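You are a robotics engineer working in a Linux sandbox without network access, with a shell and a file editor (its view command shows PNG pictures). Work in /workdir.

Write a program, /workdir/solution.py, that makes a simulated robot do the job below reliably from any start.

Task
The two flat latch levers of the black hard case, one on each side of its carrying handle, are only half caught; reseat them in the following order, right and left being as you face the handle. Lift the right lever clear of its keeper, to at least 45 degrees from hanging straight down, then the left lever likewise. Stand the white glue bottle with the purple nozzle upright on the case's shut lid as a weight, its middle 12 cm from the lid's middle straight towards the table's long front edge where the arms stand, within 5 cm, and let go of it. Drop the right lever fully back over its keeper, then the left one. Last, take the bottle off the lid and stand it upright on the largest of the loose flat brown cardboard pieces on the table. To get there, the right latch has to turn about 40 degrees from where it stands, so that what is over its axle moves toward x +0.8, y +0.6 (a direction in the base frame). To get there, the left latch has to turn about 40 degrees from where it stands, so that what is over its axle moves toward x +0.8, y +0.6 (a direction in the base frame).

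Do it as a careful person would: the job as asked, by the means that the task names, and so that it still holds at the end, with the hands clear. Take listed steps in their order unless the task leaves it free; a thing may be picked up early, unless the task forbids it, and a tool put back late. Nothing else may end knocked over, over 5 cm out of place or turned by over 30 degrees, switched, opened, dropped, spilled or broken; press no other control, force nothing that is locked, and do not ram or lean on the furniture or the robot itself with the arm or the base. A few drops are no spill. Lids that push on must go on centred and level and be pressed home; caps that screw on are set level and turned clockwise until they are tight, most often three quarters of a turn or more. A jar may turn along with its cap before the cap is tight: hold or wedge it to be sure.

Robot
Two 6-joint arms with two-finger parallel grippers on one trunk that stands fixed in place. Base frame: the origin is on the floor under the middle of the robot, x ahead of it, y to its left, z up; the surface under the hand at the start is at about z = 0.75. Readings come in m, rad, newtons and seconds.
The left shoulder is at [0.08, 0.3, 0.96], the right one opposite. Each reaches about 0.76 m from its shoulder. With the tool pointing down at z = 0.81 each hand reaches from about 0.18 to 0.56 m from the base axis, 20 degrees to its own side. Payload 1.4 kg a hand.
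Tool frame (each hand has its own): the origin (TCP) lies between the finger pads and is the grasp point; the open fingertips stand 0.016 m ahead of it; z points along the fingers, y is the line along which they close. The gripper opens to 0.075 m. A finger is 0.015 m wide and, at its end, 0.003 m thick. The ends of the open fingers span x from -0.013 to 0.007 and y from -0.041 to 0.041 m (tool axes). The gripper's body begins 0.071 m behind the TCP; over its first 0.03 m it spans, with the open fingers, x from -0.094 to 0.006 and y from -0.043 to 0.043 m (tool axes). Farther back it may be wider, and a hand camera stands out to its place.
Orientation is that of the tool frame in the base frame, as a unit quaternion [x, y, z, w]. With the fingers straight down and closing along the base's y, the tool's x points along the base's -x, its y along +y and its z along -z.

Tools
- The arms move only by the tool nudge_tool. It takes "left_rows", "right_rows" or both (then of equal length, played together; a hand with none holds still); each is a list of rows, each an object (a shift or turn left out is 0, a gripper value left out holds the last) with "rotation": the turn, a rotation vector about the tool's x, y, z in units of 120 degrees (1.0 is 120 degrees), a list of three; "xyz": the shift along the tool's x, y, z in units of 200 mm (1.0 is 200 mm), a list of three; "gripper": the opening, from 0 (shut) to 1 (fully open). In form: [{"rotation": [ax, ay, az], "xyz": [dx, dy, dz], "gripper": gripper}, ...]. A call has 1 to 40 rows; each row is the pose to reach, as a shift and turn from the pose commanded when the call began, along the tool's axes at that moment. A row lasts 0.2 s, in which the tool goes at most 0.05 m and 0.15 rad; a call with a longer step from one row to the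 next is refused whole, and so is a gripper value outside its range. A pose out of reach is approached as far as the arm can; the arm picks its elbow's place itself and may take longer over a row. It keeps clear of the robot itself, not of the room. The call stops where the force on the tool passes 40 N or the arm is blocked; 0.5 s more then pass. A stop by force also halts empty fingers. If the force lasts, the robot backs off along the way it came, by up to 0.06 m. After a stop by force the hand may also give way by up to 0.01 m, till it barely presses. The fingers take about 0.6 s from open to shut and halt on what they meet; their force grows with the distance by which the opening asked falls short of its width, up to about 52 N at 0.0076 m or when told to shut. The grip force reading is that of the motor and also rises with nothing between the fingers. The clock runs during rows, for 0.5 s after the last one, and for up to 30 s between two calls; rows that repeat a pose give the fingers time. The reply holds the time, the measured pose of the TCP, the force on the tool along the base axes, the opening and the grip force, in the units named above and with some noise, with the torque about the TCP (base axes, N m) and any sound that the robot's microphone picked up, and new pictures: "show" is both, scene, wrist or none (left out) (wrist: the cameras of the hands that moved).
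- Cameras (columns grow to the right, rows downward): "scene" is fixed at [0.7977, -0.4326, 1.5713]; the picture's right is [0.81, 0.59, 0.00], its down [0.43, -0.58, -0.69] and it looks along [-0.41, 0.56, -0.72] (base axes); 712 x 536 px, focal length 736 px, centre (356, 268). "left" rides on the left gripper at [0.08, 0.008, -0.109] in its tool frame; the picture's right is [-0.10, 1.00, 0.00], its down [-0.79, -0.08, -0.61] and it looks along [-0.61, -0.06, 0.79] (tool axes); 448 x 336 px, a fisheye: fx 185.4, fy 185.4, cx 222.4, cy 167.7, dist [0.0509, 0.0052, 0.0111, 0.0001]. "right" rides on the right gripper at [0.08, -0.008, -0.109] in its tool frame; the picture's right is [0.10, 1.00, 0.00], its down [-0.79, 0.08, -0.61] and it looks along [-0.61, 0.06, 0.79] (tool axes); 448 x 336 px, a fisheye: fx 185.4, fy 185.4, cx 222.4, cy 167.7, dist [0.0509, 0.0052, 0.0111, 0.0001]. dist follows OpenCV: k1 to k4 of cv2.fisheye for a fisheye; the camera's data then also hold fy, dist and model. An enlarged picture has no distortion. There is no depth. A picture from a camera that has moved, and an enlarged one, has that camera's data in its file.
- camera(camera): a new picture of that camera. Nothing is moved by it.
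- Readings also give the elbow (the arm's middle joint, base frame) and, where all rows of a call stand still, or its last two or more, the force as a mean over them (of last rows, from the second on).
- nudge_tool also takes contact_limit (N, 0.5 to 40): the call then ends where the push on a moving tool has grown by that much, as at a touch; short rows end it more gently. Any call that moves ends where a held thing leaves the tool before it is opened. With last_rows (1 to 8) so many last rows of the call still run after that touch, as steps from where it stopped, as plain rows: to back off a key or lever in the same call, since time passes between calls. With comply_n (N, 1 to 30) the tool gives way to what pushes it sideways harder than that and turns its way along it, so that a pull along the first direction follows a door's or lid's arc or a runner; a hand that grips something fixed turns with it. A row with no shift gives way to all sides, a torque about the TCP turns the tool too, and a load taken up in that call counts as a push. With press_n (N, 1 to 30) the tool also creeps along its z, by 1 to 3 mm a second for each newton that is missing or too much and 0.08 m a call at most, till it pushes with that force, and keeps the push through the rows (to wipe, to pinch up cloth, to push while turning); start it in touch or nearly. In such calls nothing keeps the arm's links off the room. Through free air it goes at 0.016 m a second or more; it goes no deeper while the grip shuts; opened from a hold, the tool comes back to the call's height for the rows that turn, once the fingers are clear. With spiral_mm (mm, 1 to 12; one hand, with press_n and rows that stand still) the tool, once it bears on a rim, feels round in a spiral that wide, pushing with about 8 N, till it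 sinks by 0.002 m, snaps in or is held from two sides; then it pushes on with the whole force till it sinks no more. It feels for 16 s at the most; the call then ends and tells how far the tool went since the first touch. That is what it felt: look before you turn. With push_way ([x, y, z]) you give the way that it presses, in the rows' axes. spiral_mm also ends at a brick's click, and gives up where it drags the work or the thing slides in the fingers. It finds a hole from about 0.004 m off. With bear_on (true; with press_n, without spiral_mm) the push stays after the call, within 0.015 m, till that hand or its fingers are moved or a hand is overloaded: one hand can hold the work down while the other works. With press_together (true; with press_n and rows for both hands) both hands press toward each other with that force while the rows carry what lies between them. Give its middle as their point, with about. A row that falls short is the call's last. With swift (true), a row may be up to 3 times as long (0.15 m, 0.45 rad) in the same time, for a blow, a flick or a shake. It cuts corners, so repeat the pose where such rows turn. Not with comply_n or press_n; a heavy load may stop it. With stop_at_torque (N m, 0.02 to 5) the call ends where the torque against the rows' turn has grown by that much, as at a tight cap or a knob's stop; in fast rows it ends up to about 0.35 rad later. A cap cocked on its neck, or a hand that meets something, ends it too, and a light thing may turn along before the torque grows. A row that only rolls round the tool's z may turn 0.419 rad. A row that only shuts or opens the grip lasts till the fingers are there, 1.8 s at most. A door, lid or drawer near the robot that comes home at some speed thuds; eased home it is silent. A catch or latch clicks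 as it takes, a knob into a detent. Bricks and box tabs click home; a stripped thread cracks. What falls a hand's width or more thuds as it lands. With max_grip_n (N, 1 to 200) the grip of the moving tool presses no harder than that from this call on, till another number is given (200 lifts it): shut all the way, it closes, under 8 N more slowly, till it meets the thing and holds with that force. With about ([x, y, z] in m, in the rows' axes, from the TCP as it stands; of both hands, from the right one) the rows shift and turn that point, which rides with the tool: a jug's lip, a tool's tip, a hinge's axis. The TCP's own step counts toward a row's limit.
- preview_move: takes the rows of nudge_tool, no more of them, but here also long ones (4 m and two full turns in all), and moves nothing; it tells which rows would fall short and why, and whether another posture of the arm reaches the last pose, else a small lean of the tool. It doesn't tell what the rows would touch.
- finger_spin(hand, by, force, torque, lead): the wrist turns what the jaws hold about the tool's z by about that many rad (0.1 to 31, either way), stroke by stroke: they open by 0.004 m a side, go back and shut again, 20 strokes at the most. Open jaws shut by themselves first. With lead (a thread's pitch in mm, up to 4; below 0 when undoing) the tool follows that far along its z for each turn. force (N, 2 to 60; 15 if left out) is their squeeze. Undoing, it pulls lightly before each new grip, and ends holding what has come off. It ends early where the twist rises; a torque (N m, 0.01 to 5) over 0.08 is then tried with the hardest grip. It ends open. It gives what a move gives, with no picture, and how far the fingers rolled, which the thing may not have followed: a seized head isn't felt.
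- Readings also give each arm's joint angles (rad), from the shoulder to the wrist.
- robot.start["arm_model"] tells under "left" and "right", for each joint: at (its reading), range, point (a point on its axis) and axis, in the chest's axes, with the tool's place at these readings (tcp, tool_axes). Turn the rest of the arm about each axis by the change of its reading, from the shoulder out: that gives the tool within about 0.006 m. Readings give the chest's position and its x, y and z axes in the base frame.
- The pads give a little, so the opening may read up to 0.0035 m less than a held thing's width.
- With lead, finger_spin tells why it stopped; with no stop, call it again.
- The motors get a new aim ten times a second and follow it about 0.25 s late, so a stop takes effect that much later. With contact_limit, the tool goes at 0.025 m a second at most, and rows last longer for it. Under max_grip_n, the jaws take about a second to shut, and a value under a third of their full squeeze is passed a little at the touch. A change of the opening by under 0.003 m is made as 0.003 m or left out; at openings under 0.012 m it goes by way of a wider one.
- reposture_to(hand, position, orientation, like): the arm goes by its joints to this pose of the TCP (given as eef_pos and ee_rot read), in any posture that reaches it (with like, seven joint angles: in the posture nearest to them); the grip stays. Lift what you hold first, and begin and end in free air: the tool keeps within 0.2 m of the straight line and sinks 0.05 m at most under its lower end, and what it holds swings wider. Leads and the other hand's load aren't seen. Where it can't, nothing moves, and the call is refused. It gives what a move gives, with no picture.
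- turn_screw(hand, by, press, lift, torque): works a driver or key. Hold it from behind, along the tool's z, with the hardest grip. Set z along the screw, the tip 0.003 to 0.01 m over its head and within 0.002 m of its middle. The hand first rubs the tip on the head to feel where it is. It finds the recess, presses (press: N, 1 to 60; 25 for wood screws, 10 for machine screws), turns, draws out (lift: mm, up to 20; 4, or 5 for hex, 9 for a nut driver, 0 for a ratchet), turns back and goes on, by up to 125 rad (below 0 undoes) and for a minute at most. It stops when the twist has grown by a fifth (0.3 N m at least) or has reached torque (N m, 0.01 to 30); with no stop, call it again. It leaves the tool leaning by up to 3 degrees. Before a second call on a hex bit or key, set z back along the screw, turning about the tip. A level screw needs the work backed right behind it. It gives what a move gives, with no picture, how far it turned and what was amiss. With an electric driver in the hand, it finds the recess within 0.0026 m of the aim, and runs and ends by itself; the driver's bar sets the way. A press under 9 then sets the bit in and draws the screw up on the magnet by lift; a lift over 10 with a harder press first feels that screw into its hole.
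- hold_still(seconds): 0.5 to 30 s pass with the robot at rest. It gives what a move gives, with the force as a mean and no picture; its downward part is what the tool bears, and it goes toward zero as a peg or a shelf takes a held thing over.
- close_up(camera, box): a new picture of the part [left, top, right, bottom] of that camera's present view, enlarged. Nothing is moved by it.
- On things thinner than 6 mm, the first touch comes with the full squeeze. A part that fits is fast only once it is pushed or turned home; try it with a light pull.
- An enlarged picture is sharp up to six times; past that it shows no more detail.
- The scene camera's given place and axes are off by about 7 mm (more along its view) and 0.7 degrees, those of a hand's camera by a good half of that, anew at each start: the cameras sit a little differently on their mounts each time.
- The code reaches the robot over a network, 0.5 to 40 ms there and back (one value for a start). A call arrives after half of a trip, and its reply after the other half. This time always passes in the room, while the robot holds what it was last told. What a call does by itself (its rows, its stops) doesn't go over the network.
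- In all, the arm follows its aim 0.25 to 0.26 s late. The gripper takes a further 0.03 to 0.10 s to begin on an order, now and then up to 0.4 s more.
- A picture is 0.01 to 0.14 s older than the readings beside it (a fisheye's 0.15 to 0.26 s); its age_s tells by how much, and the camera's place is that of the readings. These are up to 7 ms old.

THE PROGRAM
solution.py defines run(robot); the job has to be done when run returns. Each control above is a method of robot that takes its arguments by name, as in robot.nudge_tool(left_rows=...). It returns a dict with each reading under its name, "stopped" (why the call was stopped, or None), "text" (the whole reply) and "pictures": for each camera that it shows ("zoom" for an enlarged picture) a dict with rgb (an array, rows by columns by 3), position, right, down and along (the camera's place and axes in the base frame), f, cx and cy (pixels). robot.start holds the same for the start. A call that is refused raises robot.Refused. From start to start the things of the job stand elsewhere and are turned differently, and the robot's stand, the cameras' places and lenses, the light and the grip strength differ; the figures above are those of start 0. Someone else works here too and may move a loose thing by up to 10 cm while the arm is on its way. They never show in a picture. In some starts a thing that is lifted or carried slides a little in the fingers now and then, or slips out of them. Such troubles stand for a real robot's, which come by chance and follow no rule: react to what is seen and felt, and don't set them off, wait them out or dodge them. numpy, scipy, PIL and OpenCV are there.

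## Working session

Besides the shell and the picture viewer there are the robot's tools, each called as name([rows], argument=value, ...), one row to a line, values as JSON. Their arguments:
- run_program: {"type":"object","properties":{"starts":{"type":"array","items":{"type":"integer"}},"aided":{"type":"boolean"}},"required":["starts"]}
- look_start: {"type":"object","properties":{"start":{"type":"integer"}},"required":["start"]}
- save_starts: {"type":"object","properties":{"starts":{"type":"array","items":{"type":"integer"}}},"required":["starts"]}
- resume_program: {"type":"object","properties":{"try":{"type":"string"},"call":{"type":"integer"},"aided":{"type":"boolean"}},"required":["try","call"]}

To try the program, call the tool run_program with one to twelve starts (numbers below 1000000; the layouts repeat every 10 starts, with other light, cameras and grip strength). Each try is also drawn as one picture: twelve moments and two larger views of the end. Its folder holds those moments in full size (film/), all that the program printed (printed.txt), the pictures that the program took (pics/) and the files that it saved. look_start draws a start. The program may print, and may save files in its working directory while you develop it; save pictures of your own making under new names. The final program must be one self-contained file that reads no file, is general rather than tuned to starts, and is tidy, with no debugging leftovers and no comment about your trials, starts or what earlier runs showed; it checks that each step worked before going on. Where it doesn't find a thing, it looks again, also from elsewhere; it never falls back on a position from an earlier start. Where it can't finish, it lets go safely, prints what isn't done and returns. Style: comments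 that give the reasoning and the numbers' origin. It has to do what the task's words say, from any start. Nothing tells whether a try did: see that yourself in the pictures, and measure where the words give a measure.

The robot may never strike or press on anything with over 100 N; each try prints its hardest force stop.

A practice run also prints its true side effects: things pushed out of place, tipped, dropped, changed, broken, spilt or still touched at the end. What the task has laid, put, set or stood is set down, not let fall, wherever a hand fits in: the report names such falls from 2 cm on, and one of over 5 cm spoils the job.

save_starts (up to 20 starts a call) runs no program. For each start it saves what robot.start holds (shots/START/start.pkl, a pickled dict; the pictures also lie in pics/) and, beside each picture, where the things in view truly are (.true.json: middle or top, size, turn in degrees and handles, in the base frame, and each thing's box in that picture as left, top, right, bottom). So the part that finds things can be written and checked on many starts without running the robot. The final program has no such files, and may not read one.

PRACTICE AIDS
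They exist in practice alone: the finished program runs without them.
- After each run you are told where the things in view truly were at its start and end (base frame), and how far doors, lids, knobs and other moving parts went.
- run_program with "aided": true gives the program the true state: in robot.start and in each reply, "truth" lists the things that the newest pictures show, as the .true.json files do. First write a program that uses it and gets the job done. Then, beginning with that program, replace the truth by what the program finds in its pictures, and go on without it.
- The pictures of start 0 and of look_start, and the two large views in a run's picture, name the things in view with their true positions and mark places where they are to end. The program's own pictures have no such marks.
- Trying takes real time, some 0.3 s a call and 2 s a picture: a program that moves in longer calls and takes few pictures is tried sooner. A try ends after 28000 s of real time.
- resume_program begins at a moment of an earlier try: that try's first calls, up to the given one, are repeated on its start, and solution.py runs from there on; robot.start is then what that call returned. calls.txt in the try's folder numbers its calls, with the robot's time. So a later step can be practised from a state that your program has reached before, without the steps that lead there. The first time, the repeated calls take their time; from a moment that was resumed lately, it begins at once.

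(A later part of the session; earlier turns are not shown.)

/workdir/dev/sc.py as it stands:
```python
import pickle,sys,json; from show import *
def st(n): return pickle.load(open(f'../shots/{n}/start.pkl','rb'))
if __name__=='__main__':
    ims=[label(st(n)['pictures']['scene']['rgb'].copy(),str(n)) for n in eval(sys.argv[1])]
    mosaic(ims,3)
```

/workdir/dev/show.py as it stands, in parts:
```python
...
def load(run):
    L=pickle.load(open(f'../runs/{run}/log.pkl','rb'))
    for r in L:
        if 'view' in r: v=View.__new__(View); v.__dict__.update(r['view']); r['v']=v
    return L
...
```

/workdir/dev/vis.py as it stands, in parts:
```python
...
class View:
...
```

View /workdir/view/b.png

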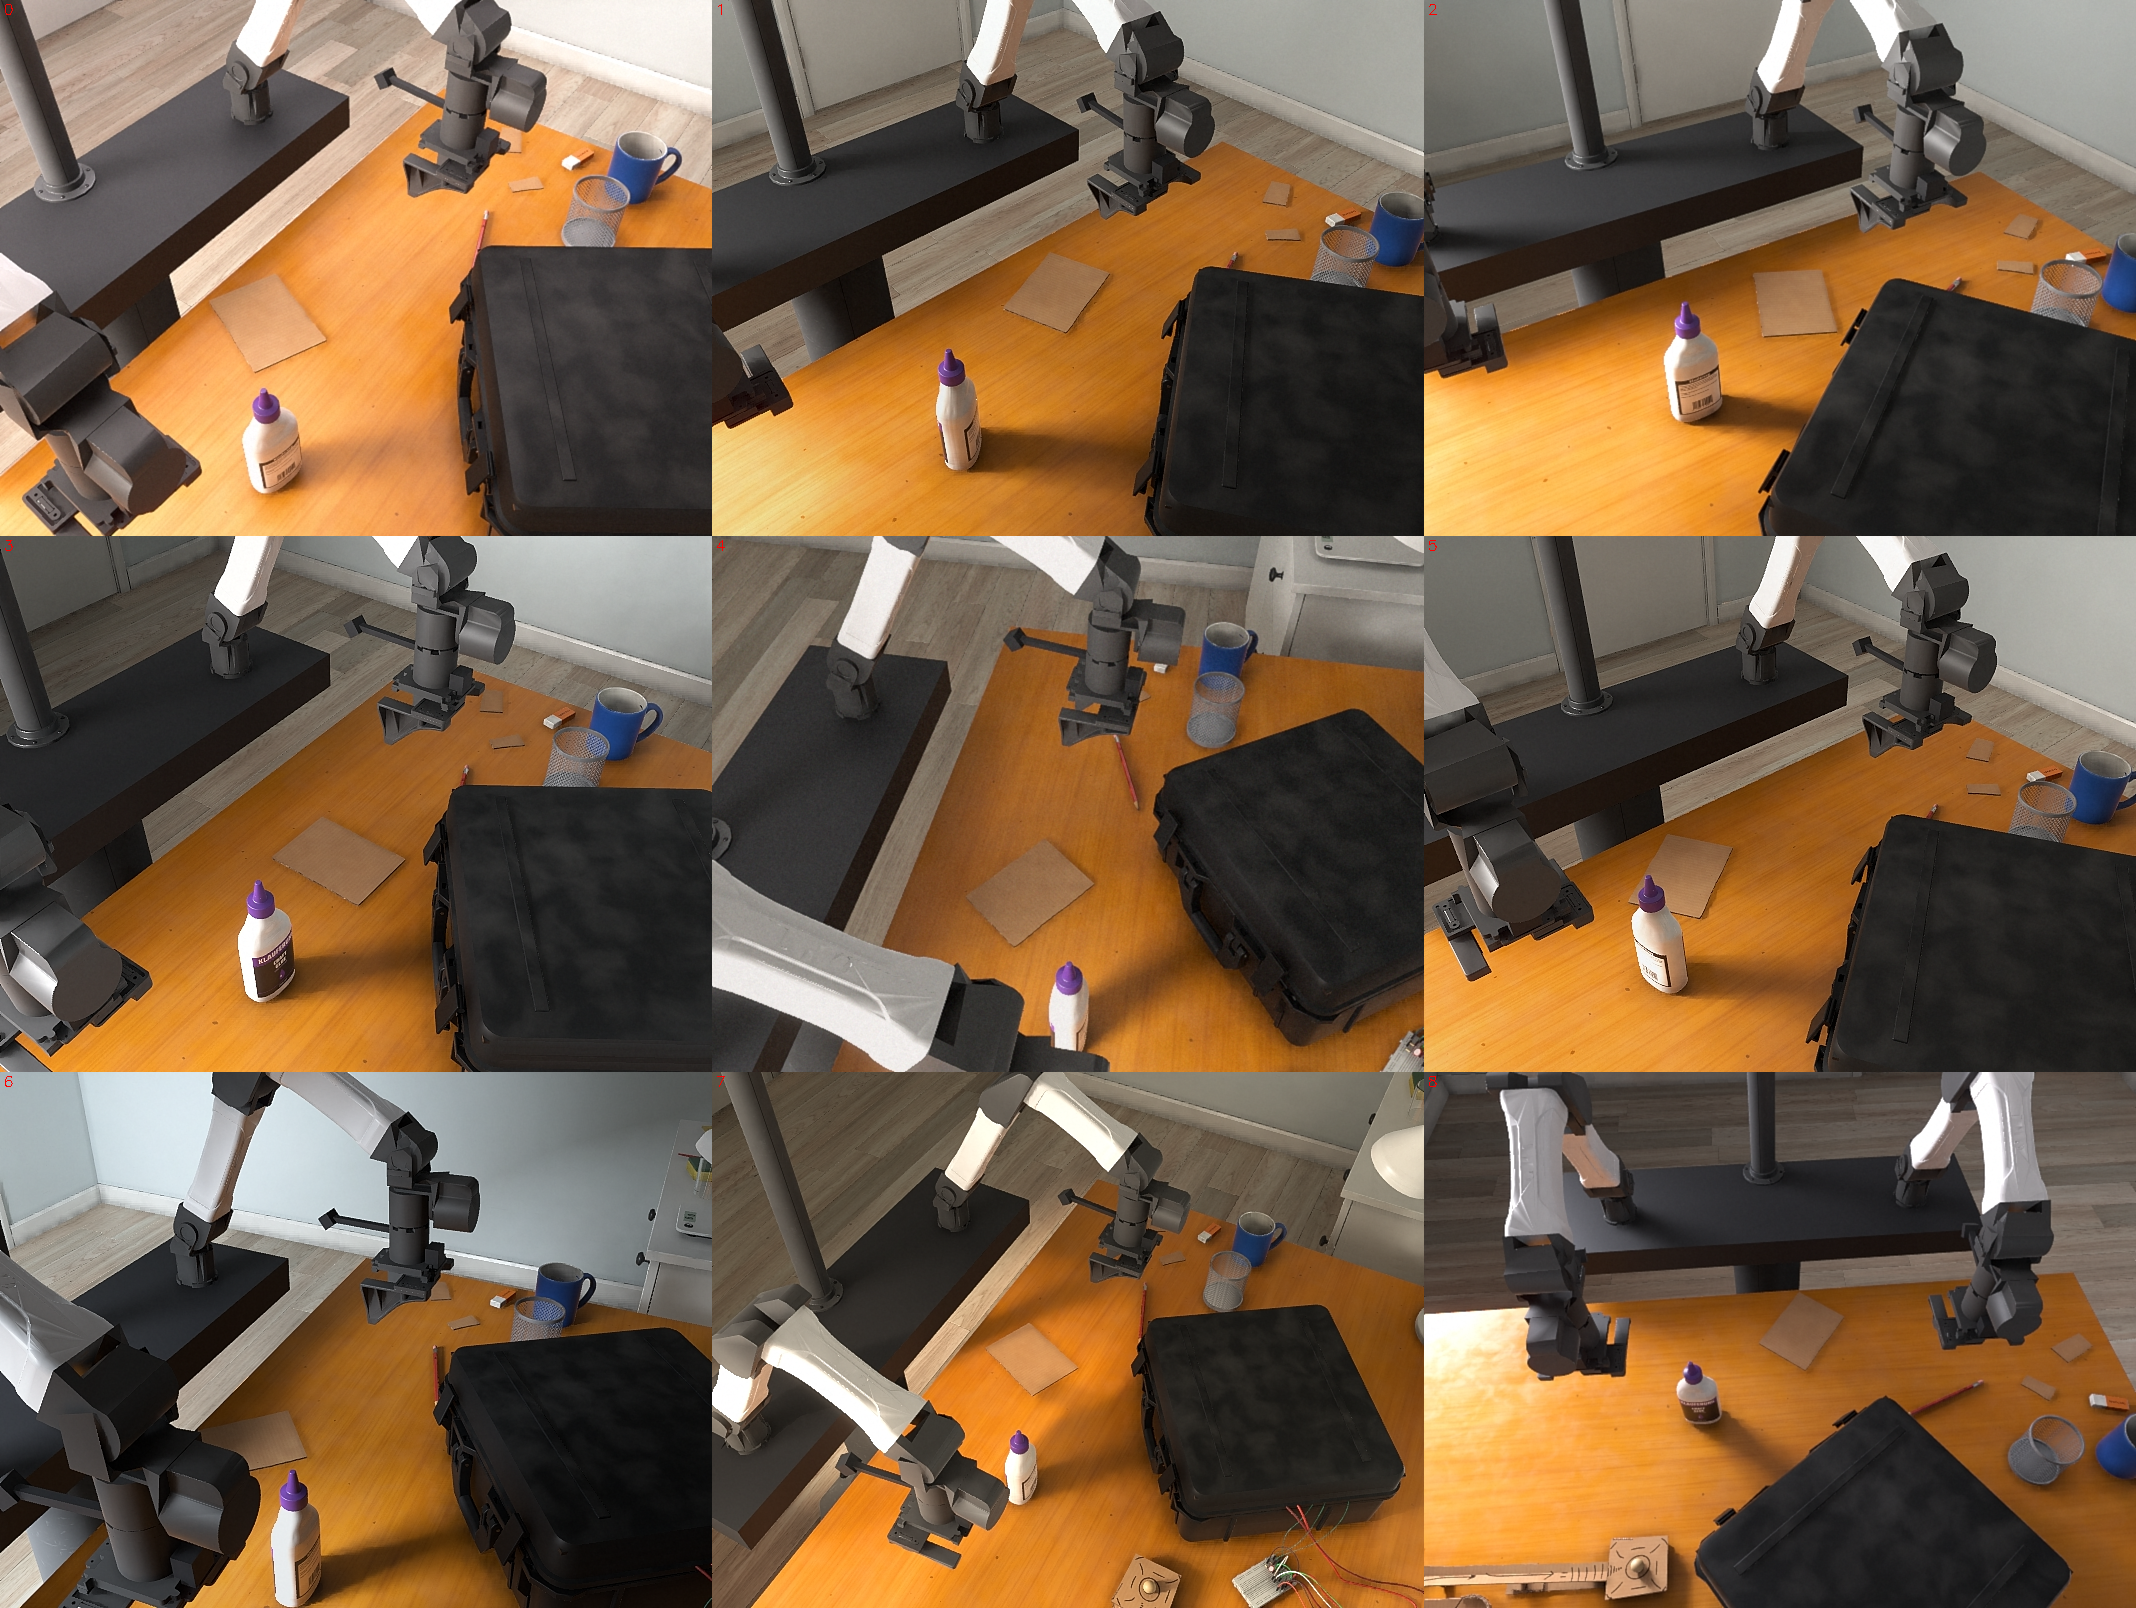

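View /workdir/view/a.png

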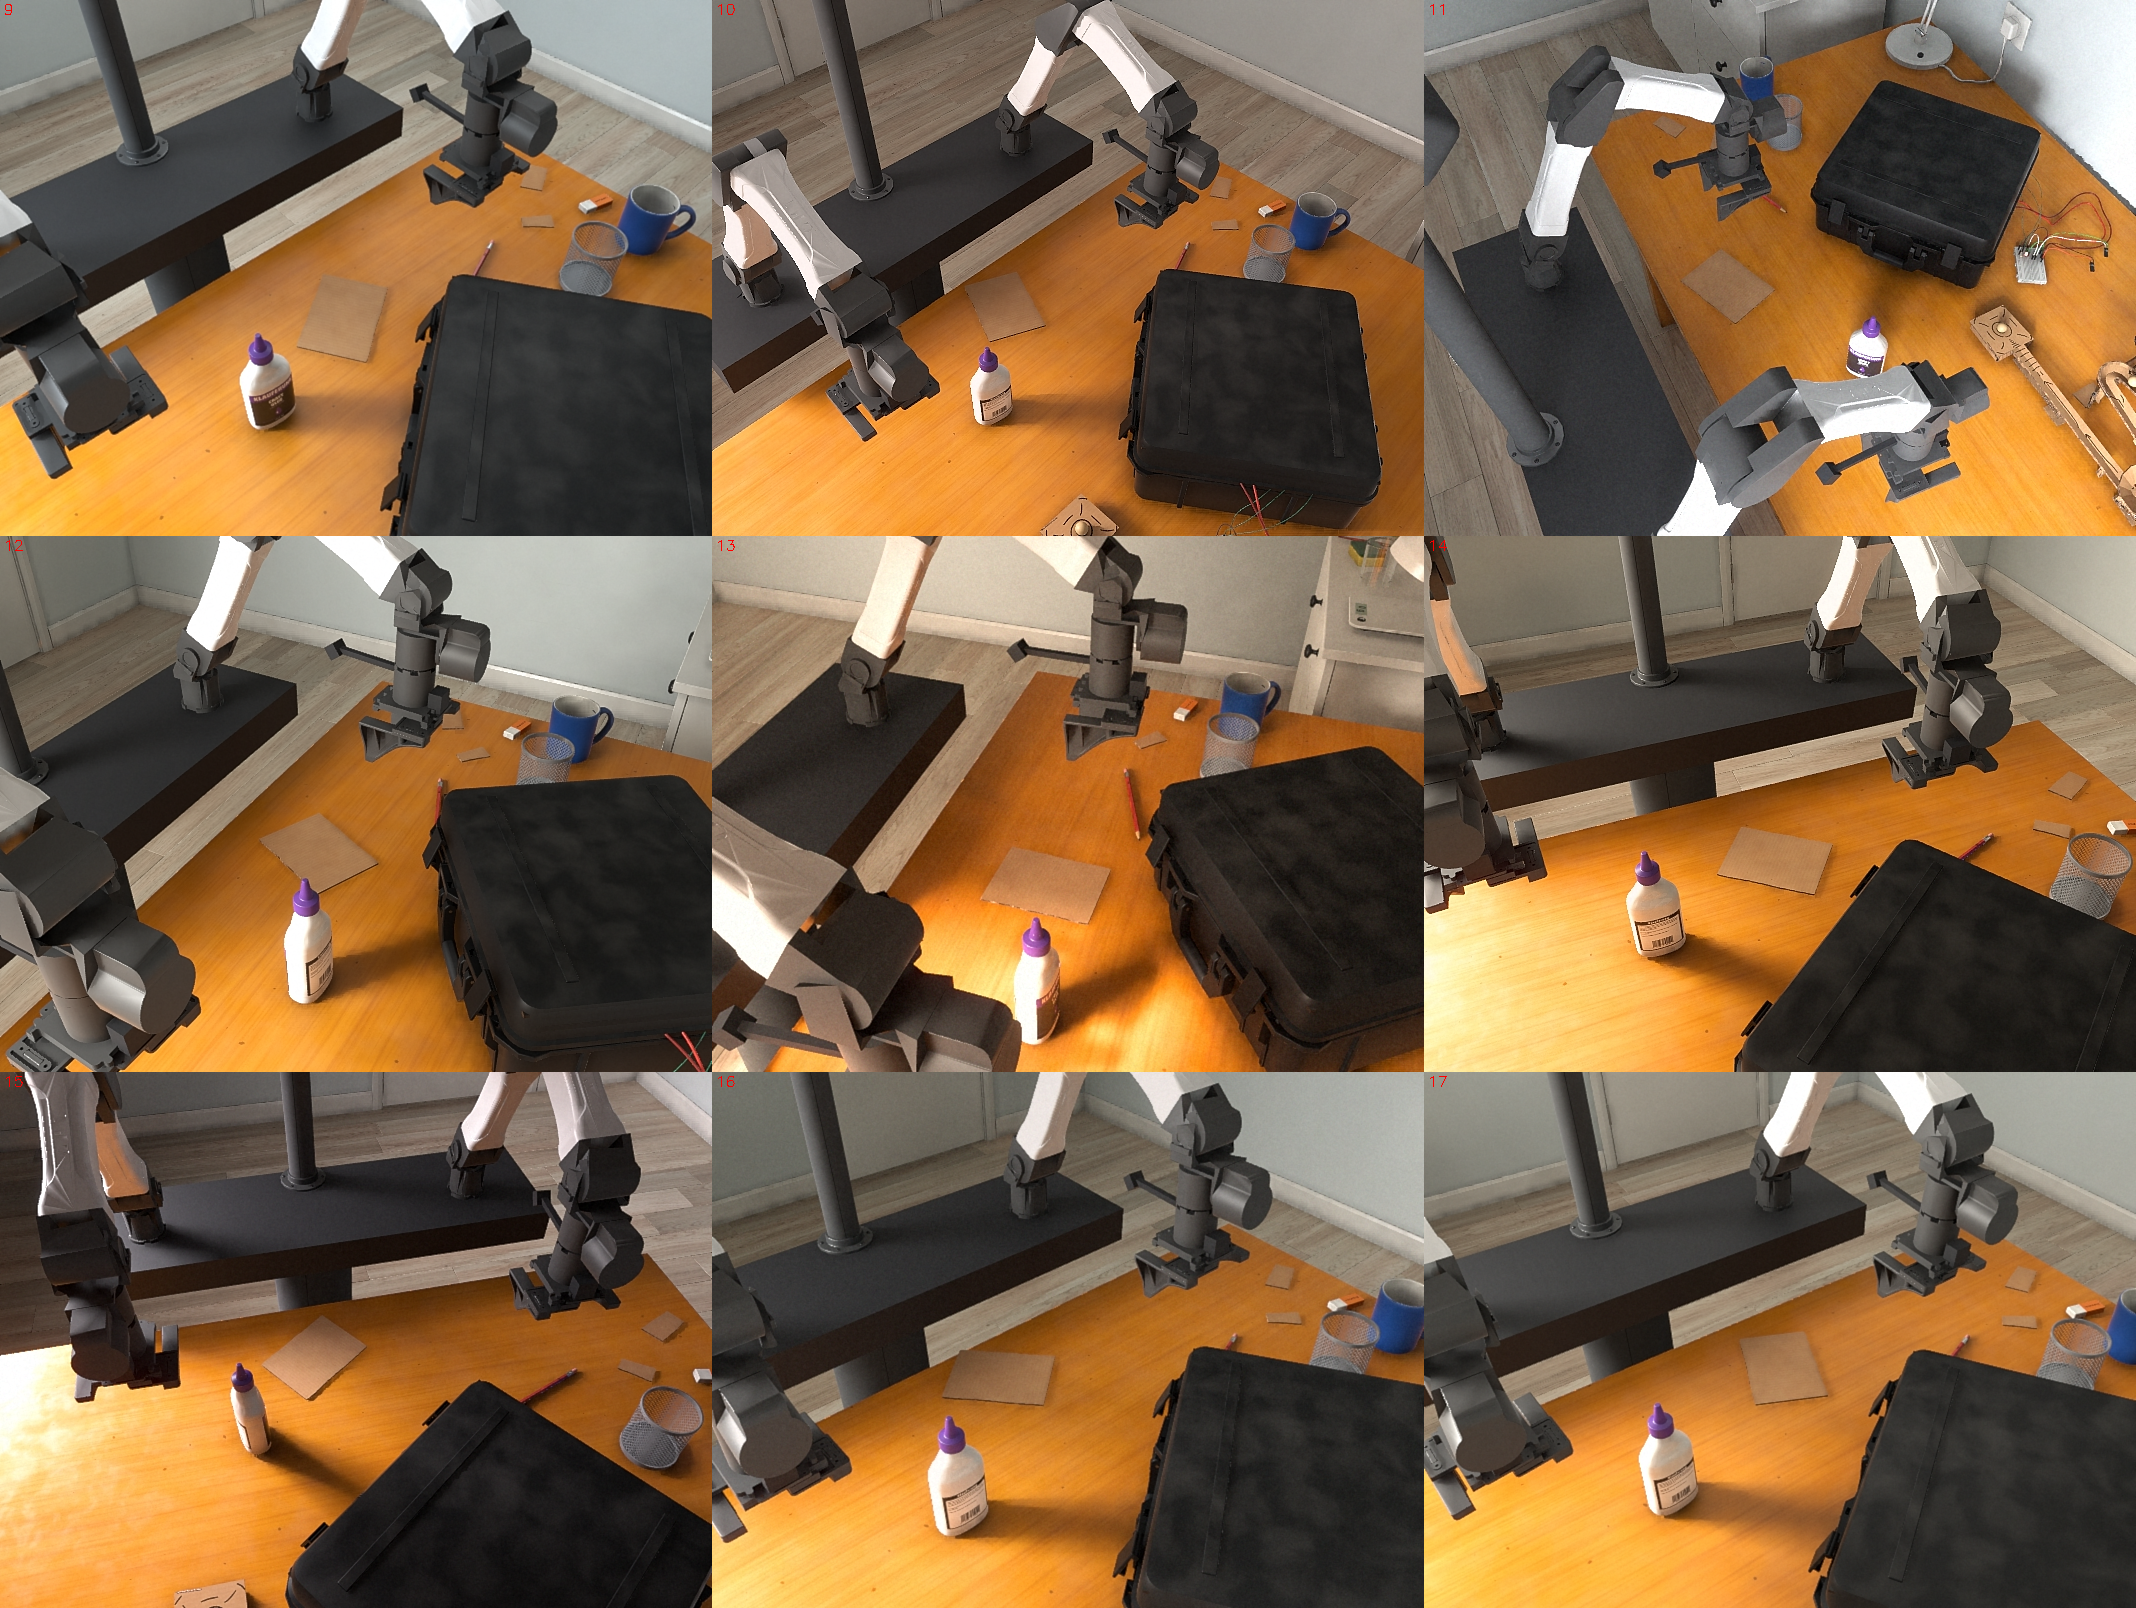

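save_starts(starts=[20,21,22,23,24,25,26,27,28,29,30,31,32,33,34,35,36,37,38,39])

```text
shots/20: start.pkl, pics/000_scene.true.json, pics/000_right.true.json, pics/000_left.true.json
shots/21: start.pkl, pics/000_scene.true.json, pics/000_right.true.json, pics/000_left.true.json
shots/22: start.pkl, pics/000_scene.true.json, pics/000_right.true.json, pics/000_left.true.json
shots/23: start.pkl, pics/000_scene.true.json, pics/000_right.true.json, pics/000_left.true.json
shots/24: start.pkl, pics/000_scene.true.json, pics/000_right.true.json, pics/000_left.true.json
shots/25: start.pkl, pics/000_scene.true.json, pics/000_right.true.json, pics/000_left.true.json
shots/26: start.pkl, pics/000_scene.true.json, pics/000_right.true.json, pics/000_left.true.json
shots/27: start.pkl, pics/000_scene.true.json, pics/000_right.true.json, pics/000_left.true.json
shots/28: start.pkl, pics/000_scene.true.json, pics/000_right.true.json, pics/000_left.true.json
shots/29: start.pkl, pics/000_scene.true.json, pics/000_right.true.json, pics/000_left.true.json
shots/30: start.pkl, pics/000_scene.true.json, pics/000_right.true.json, pics/000_left.true.json
shots/31: start.pkl, pics/000_scene.true.json, pics/000_right.true.json, pics/000_left.true.json
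shots/32: start.pkl, pics/000_scene.true.json, pics/000_right.true.json, pics/000_left.true.json
shots/33: start.pkl, pics/000_scene.true.json, pics/000_right.true.json, pics/000_left.true.json
shots/34: start.pkl, pics/000_scene.true.json, pics/000_right.true.json, pics/000_left.true.json
shots/35: start.pkl, pics/000_scene.true.json, pics/000_right.true.json, pics/000_left.true.json
shots/36: start.pkl, pics/000_scene.true.json, pics/000_right.true.json, pics/000_left.true.json
shots/37: start.pkl, pics/000_scene.true.json, pics/000_right.true.json, pics/000_left.true.json
shots/38: start.pkl, pics/000_scene.true.json, pics/000_right.true.json, pics/000_left.true.json
shots/39: start.pkl, pics/000_scene.true.json, pics/000_right.true.json, pics/000_left.true.json
```

save_starts(starts=[40,41,42,43,44,45,46,47,48,49,50,51,52,53,54,55,56,57,58,59])

```text
shots/40: start.pkl, pics/000_scene.true.json, pics/000_right.true.json, pics/000_left.true.json
shots/41: start.pkl, pics/000_scene.true.json, pics/000_right.true.json, pics/000_left.true.json
shots/42: start.pkl, pics/000_scene.true.json, pics/000_right.true.json, pics/000_left.true.json
shots/43: start.pkl, pics/000_scene.true.json, pics/000_right.true.json, pics/000_left.true.json
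shots/44: start.pkl, pics/000_scene.true.json, pics/000_right.true.json, pics/000_left.true.json
shots/45: start.pkl, pics/000_scene.true.json, pics/000_right.true.json, pics/000_left.true.json
shots/46: start.pkl, pics/000_scene.true.json, pics/000_right.true.json, pics/000_left.true.json
shots/47: start.pkl, pics/000_scene.true.json, pics/000_right.true.json, pics/000_left.true.json
shots/48: start.pkl, pics/000_scene.true.json, pics/000_right.true.json, pics/000_left.true.json
shots/49: start.pkl, pics/000_scene.true.json, pics/000_right.true.json, pics/000_left.true.json
shots/50: start.pkl, pics/000_scene.true.json, pics/000_right.true.json, pics/000_left.true.json
shots/51: start.pkl, pics/000_scene.true.json, pics/000_right.true.json, pics/000_left.true.json
shots/52: start.pkl, pics/000_scene.true.json, pics/000_right.true.json, pics/000_left.true.json
shots/53: start.pkl, pics/000_scene.true.json, pics/000_right.true.json, pics/000_left.true.json
shots/54: start.pkl, pics/000_scene.true.json, pics/000_right.true.json, pics/000_left.true.json
shots/55: start.pkl, pics/000_scene.true.json, pics/000_right.true.json, pics/000_left.true.json
shots/56: start.pkl, pics/000_scene.true.json, pics/000_right.true.json, pics/000_left.true.json
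shots/57: start.pkl, pics/000_scene.true.json, pics/000_right.true.json, pics/000_left.true.json
shots/58: start.pkl, pics/000_scene.true.json, pics/000_right.true.json, pics/000_left.true.json
shots/59: start.pkl, pics/000_scene.true.json, pics/000_right.true.json, pics/000_left.true.json
```

```bash
cd /workdir/dev; cat >> sc.py <<'E'
def tr(n):
    T={}
    for c in ('scene','left','right'):
        for t in json.load(open(f'../shots/{n}/pics/000_{c}.true.json'))['things']: T.setdefault(t['name'],t)
    return T
E
python3 - <<'E'
from sc import *
for n in sorted(range(60),key=lambda n:(n%10,n)):
    T=tr(n); s=st(n); v=View(s['pictures']['scene'])
    if n<30 or n%10==1: print(n,T['case computer']['centre'][:2],T['case computer']['yaw'],'b',T['glue bottle']['centre'][:2],T['glue bottle']['yaw'],'s',T['cardboard sheet']['centre'][:2],T['cardboard sheet']['yaw'],np.round(v.c,2),round(v.f))
E
```

```text
0 [0.771, 0.143] -55.0 b [0.47, -0.139] -101.0 s [0.305, 0.034] 157.0 [ 0.8  -0.43  1.57] 736
10 [0.771, 0.143] -55.0 b [0.47, -0.139] -101.0 s [0.305, 0.034] 157.0 [ 1.03 -0.56  1.81] 736
20 [0.771, 0.143] -55.0 b [0.47, -0.139] -101.0 s [0.305, 0.034] 157.0 [0.9  0.1  1.64] 515
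1 [0.821, 0.193] -55.0 b [0.513, -0.086] -48.0 s [0.37, 0.197] -70.0 [ 1.01 -0.37  1.51] 736
11 [0.821, 0.193] -55.0 b [0.513, -0.086] -48.0 s [0.37, 0.197] -70.0 [ 0.09 -0.58  1.95] 736
21 [0.821, 0.193] -55.0 b [0.513, -0.086] -48.0 s [0.37, 0.197] -70.0 [ 0.19 -0.4   1.66] 704
31 [0.821, 0.193] -55.0 b [0.513, -0.086] -48.0 s [0.37, 0.197] -70.0 [ 1.03 -0.12  1.6 ] 655
41 [0.821, 0.193] -55.0 b [0.513, -0.086] -48.0 s [0.37, 0.197] -70.0 [ 0.98 -0.12  1.64] 636
51 [0.821, 0.193] -55.0 b [0.513, -0.086] -48.0 s [0.37, 0.197] -70.0 [ 0.51 -0.52  1.64] 736
2 [0.771, 0.143] -55.0 b [0.478, -0.051] -91.0 s [0.36, 0.166] -25.0 [ 1.06 -0.26  1.44] 698
12 [0.771, 0.143] -55.0 b [0.478, -0.051] -91.0 s [0.36, 0.166] -25.0 [ 0.8  -0.54  1.48] 736
22 [0.771, 0.143] -55.0 b [0.478, -0.051] -91.0 s [0.36, 0.166] -25.0 [ 1.06 -0.82  1.54] 736
3 [0.771, 0.143] -55.0 b [0.466, -0.081] 88.0 s [0.407, 0.131] -1.0 [ 0.85 -0.45  1.49] 734
13 [0.771, 0.143] -55.0 b [0.466, -0.081] 88.0 s [0.407, 0.131] -1.0 [ 0.64 -0.56  1.5 ] 736
23 [0.771, 0.143] -55.0 b [0.466, -0.081] 88.0 s [0.407, 0.131] -1.0 [ 0.72 -0.41  1.59] 736
4 [0.771, 0.143] -55.0 b [0.47, -0.12] -90.0 s [0.377, 0.081] -127.0 [ 0.54 -0.49  1.6 ] 736
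14 [0.771, 0.143] -55.0 b [0.47, -0.12] -90.0 s [0.377, 0.081] -127.0 [ 1.04 -0.17  1.48] 664
24 [0.771, 0.143] -55.0 b [0.47, -0.12] -90.0 s [0.377, 0.081] -127.0 [ 0.66 -0.53  1.54] 736
5 [0.771, 0.093] -55.0 b [0.463, -0.164] -168.0 s [0.321, -0.047] -54.0 [ 0.96 -0.38  1.44] 661
15 [0.771, 0.093] -55.0 b [0.463, -0.164] -168.0 s [0.321, -0.047] -54.0 [ 0.99 -0.12  1.53] 609
25 [0.771, 0.093] -55.0 b [0.463, -0.164] -168.0 s [0.321, -0.047] -54.0 [0.16 0.44 1.6 ] 552
6 [0.771, 0.143] -55.0 b [0.47, -0.12] -90.0 s [0.288, 0.067] -136.0 [ 0.75 -0.61  1.43] 736
16 [0.771, 0.143] -55.0 b [0.47, -0.12] -90.0 s [0.288, 0.067] -136.0 [ 0.97 -0.37  1.48] 709
26 [0.771, 0.143] -55.0 b [0.47, -0.12] -90.0 s [0.288, 0.067] -136.0 [ 0.9  -0.27  1.59] 664
7 [0.771, 0.143] -55.0 b [0.463, -0.125] -83.0 s [0.336, 0.129] 157.0 [ 0.81 -0.65  1.87] 736
17 [0.771, 0.143] -55.0 b [0.463, -0.125] -83.0 s [0.336, 0.129] 157.0 [ 0.98 -0.31  1.49] 682
27 [0.771, 0.143] -55.0 b [0.463, -0.125] -83.0 s [0.336, 0.129] 157.0 [ 0.93 -0.26  1.56] 664
8 [0.771, 0.093] -55.0 b [0.472, -0.147] 87.0 s [0.304, 0.049] -38.0 [ 0.91 -0.06  1.62] 532
18 [0.771, 0.093] -55.0 b [0.472, -0.147] 87.0 s [0.304, 0.049] -38.0 [ 1.05 -0.39  1.87] 736
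28 [0.771, 0.093] -55.0 b [0.472, -0.147] 87.0 s [0.304, 0.049] -38.0 [ 0.71 -0.49  1.56] 736
9 [0.771, 0.093] -55.0 b [0.463, -0.113] 84.0 s [0.4, 0.072] -56.0 [ 0.88 -0.34  1.52] 635
19 [0.771, 0.093] -55.0 b [0.463, -0.113] 84.0 s [0.4, 0.072] -56.0 [ 1.01 -0.33  1.4 ] 656
29 [0.771, 0.093] -55.0 b [0.463, -0.113] 84.0 s [0.4, 0.072] -56.0 [ 0.64 -0.42  1.6 ] 736
```

```bash
cd /workdir/dev; python3 - <<'E'
from sc import *
np.set_printoptions(precision=3,suppress=True,linewidth=200)
s=st(0); print(s.keys()); print(s['text'][:300])
for side in ('left',):
    m=s['arm_model'][side]
    for k in m: print(k,np.array(m[k]).tolist())
print([ (n,st(n)['chest position'],st(n)['left_eef_pos']) for n in range(0,10,3)])
L=load('007_start2'); print([(i,r['side'],r['time'],r['view']['w']) for i,r in enumerate(L)])
E
```

```text
dict_keys(['stopped', 'text', 'time', 'left_eef_pos', 'left_ee_rot', 'left_ft_force', 'left_ft_torque', 'left_width', 'left_gripper_force', 'left_joint angles', 'left_elbow', 'right_eef_pos', 'right_ee_rot', 'right_ft_force', 'right_ft_torque', 'right_width', 'right_gripper_force', 'right_joint angles', 'right_elbow', 'chest position', 'chest axes', 'pictures', 'arm_model'])
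time: 0.0
left_eef_pos: [0.3977, 0.3028, 0.8849]
left_ee_rot: [0.0, 1.0, 0.003, 0.002]
left_ft_force: [-1.1, -0.5, 0.1]
left_ft_torque: [-0.01, -0.02, -0.02]
left_width: 0.075
left_gripper_force: 0.1
left_joint angles: [-0.005, 0.466, 0.0, 1.627, 1.044, 1.576, -0.003]
left_elbow: [0.1988, 0.301, 1.1
at [-0.00436, 0.46635, 0.0, 1.62734, 1.04423, 1.57568, -0.00401]
range [[-2.58309, 3.01942], [-1.53589, 2.05949], [0.0, 0.0], [0.03491, 3.05433], [-1.53589, 1.53589], [0.03491, 3.10669], [-2.05949, 2.05949]]
point [[0.06, 0.3, -0.0409], [0.08, 0.3001, 0.0], [0.08, 0.3001, 0.0], [0.1987, 0.3006, 0.2358], [0.4409, 0.3017, 0.1654], [0.4807, 0.3019, 0.0915], [0.4413, 0.3019, 0.0561]]
axis [[0.0, 0.0, -1.0], [-0.0044, 1.0, 0.0], [0.0, 0.0, 0.0], [-0.0044, 1.0, 0.0], [-0.0044, 1.0, 0.0], [1.0, 0.0044, 0.0036], [-0.0036, -0.0049, 1.0]]
slides [False, False, False, False, False, False, False]
tcp [0.3978, 0.3025, -0.075]
tool_axes [[-1.0, -0.0004, -0.0036], [-0.0004, 1.0, 0.0049], [0.0036, 0.0049, -1.0]]
[(0, [0.0, 0.0001, 0.9599], [0.3977, 0.3028, 0.8849]), (3, [-0.0002, -0.0, 0.9601], [0.3981, 0.3002, 0.8867]), (6, [-0.0, -0.0001, 0.96], [0.3959, 0.303, 0.8874]), (9, [-0.0001, 0.0001, 0.96], [0.3984, 0.3005, 0.8853])]
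[(0, 'left', 0.0, 448), (1, 'right', 0.0, 448), (2, 'right', 8.0, 448), (3, 'right', 9.5, 448), (4, 'right', 14.5, 448), (5, 'right', 15.9, 448), (6, 'right', 17.2, 448), (7, 'right', 20.9, 448), (8, 'left', 32.6, 448), (9, 'left', 34.2, 448), (10, 'left', 38.9, 448), (11, 'left', 40.3, 448), (12, 'left', 41.6, 448), (13, 'left', 45.2, 448), (14, 'left', 57.1, 448), (15, 'left', 57.1, 448), (16, 'left', 57.9, 448), (17, 'left', 57.9, 448), (18, 'left', 60.1, 448), (19, 'left', 62.3, 448), (20, 'left', 63.6, 448), (21, 'left', 70.4, 448), (22, 'left', 71.4, 448), (23, 'left', 73.1, 448), (24, 'left', 76.7, 448), (25, 'right', 85.2, 448), (26, 'right', 94.7, 448), (27, 'right', 95.4, 448), (28, 'right', 96.2, 448), (29, 'right', 96.9, 448), (30, 'right', 97.7, 448), (31, 'right', 98.4, 448), (32, 'right', 100.7, 448), (33, 'left', 112.2, 448), (34, 'left', 122.0, 448), (35, 'left', 122.8, 448), (36, 'left', 123.5, 448), (37, 'left', 124.2, 448), (38, 'left', 125.0, 448), (39, 'left', 125.7, 448), (40, 'left', 128.2, 448), (41, 'left', 138.1, 448), (42, 'left', 138.1, 448), (43, 'left', 139.1, 448), (44, 'left', 139.1, 448), (45, 'left', 141.3, 448), (46, 'left', 143.2, 448), (47, 'left', 144.4, 448), (48, 'left', 149.8, 448), (49, 'left', 152.3, 448), (50, 'left', 154.1, 448), (51, 'left', 157.7, 448)]
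```

```bash
cd /workdir/dev; python3 show.py 007_start2 "[15,17,20,22,24,42,44,48,51]"; ls ../runs/007_start2/film
```

```text
00_0s.png
01_23s.png
02_42s.png
03_57s.png
04_66s.png
05_73s.png
06_90s.png
07_107s.png
08_134s.png
09_144s.png
10_152s.png
11_159s.png
```

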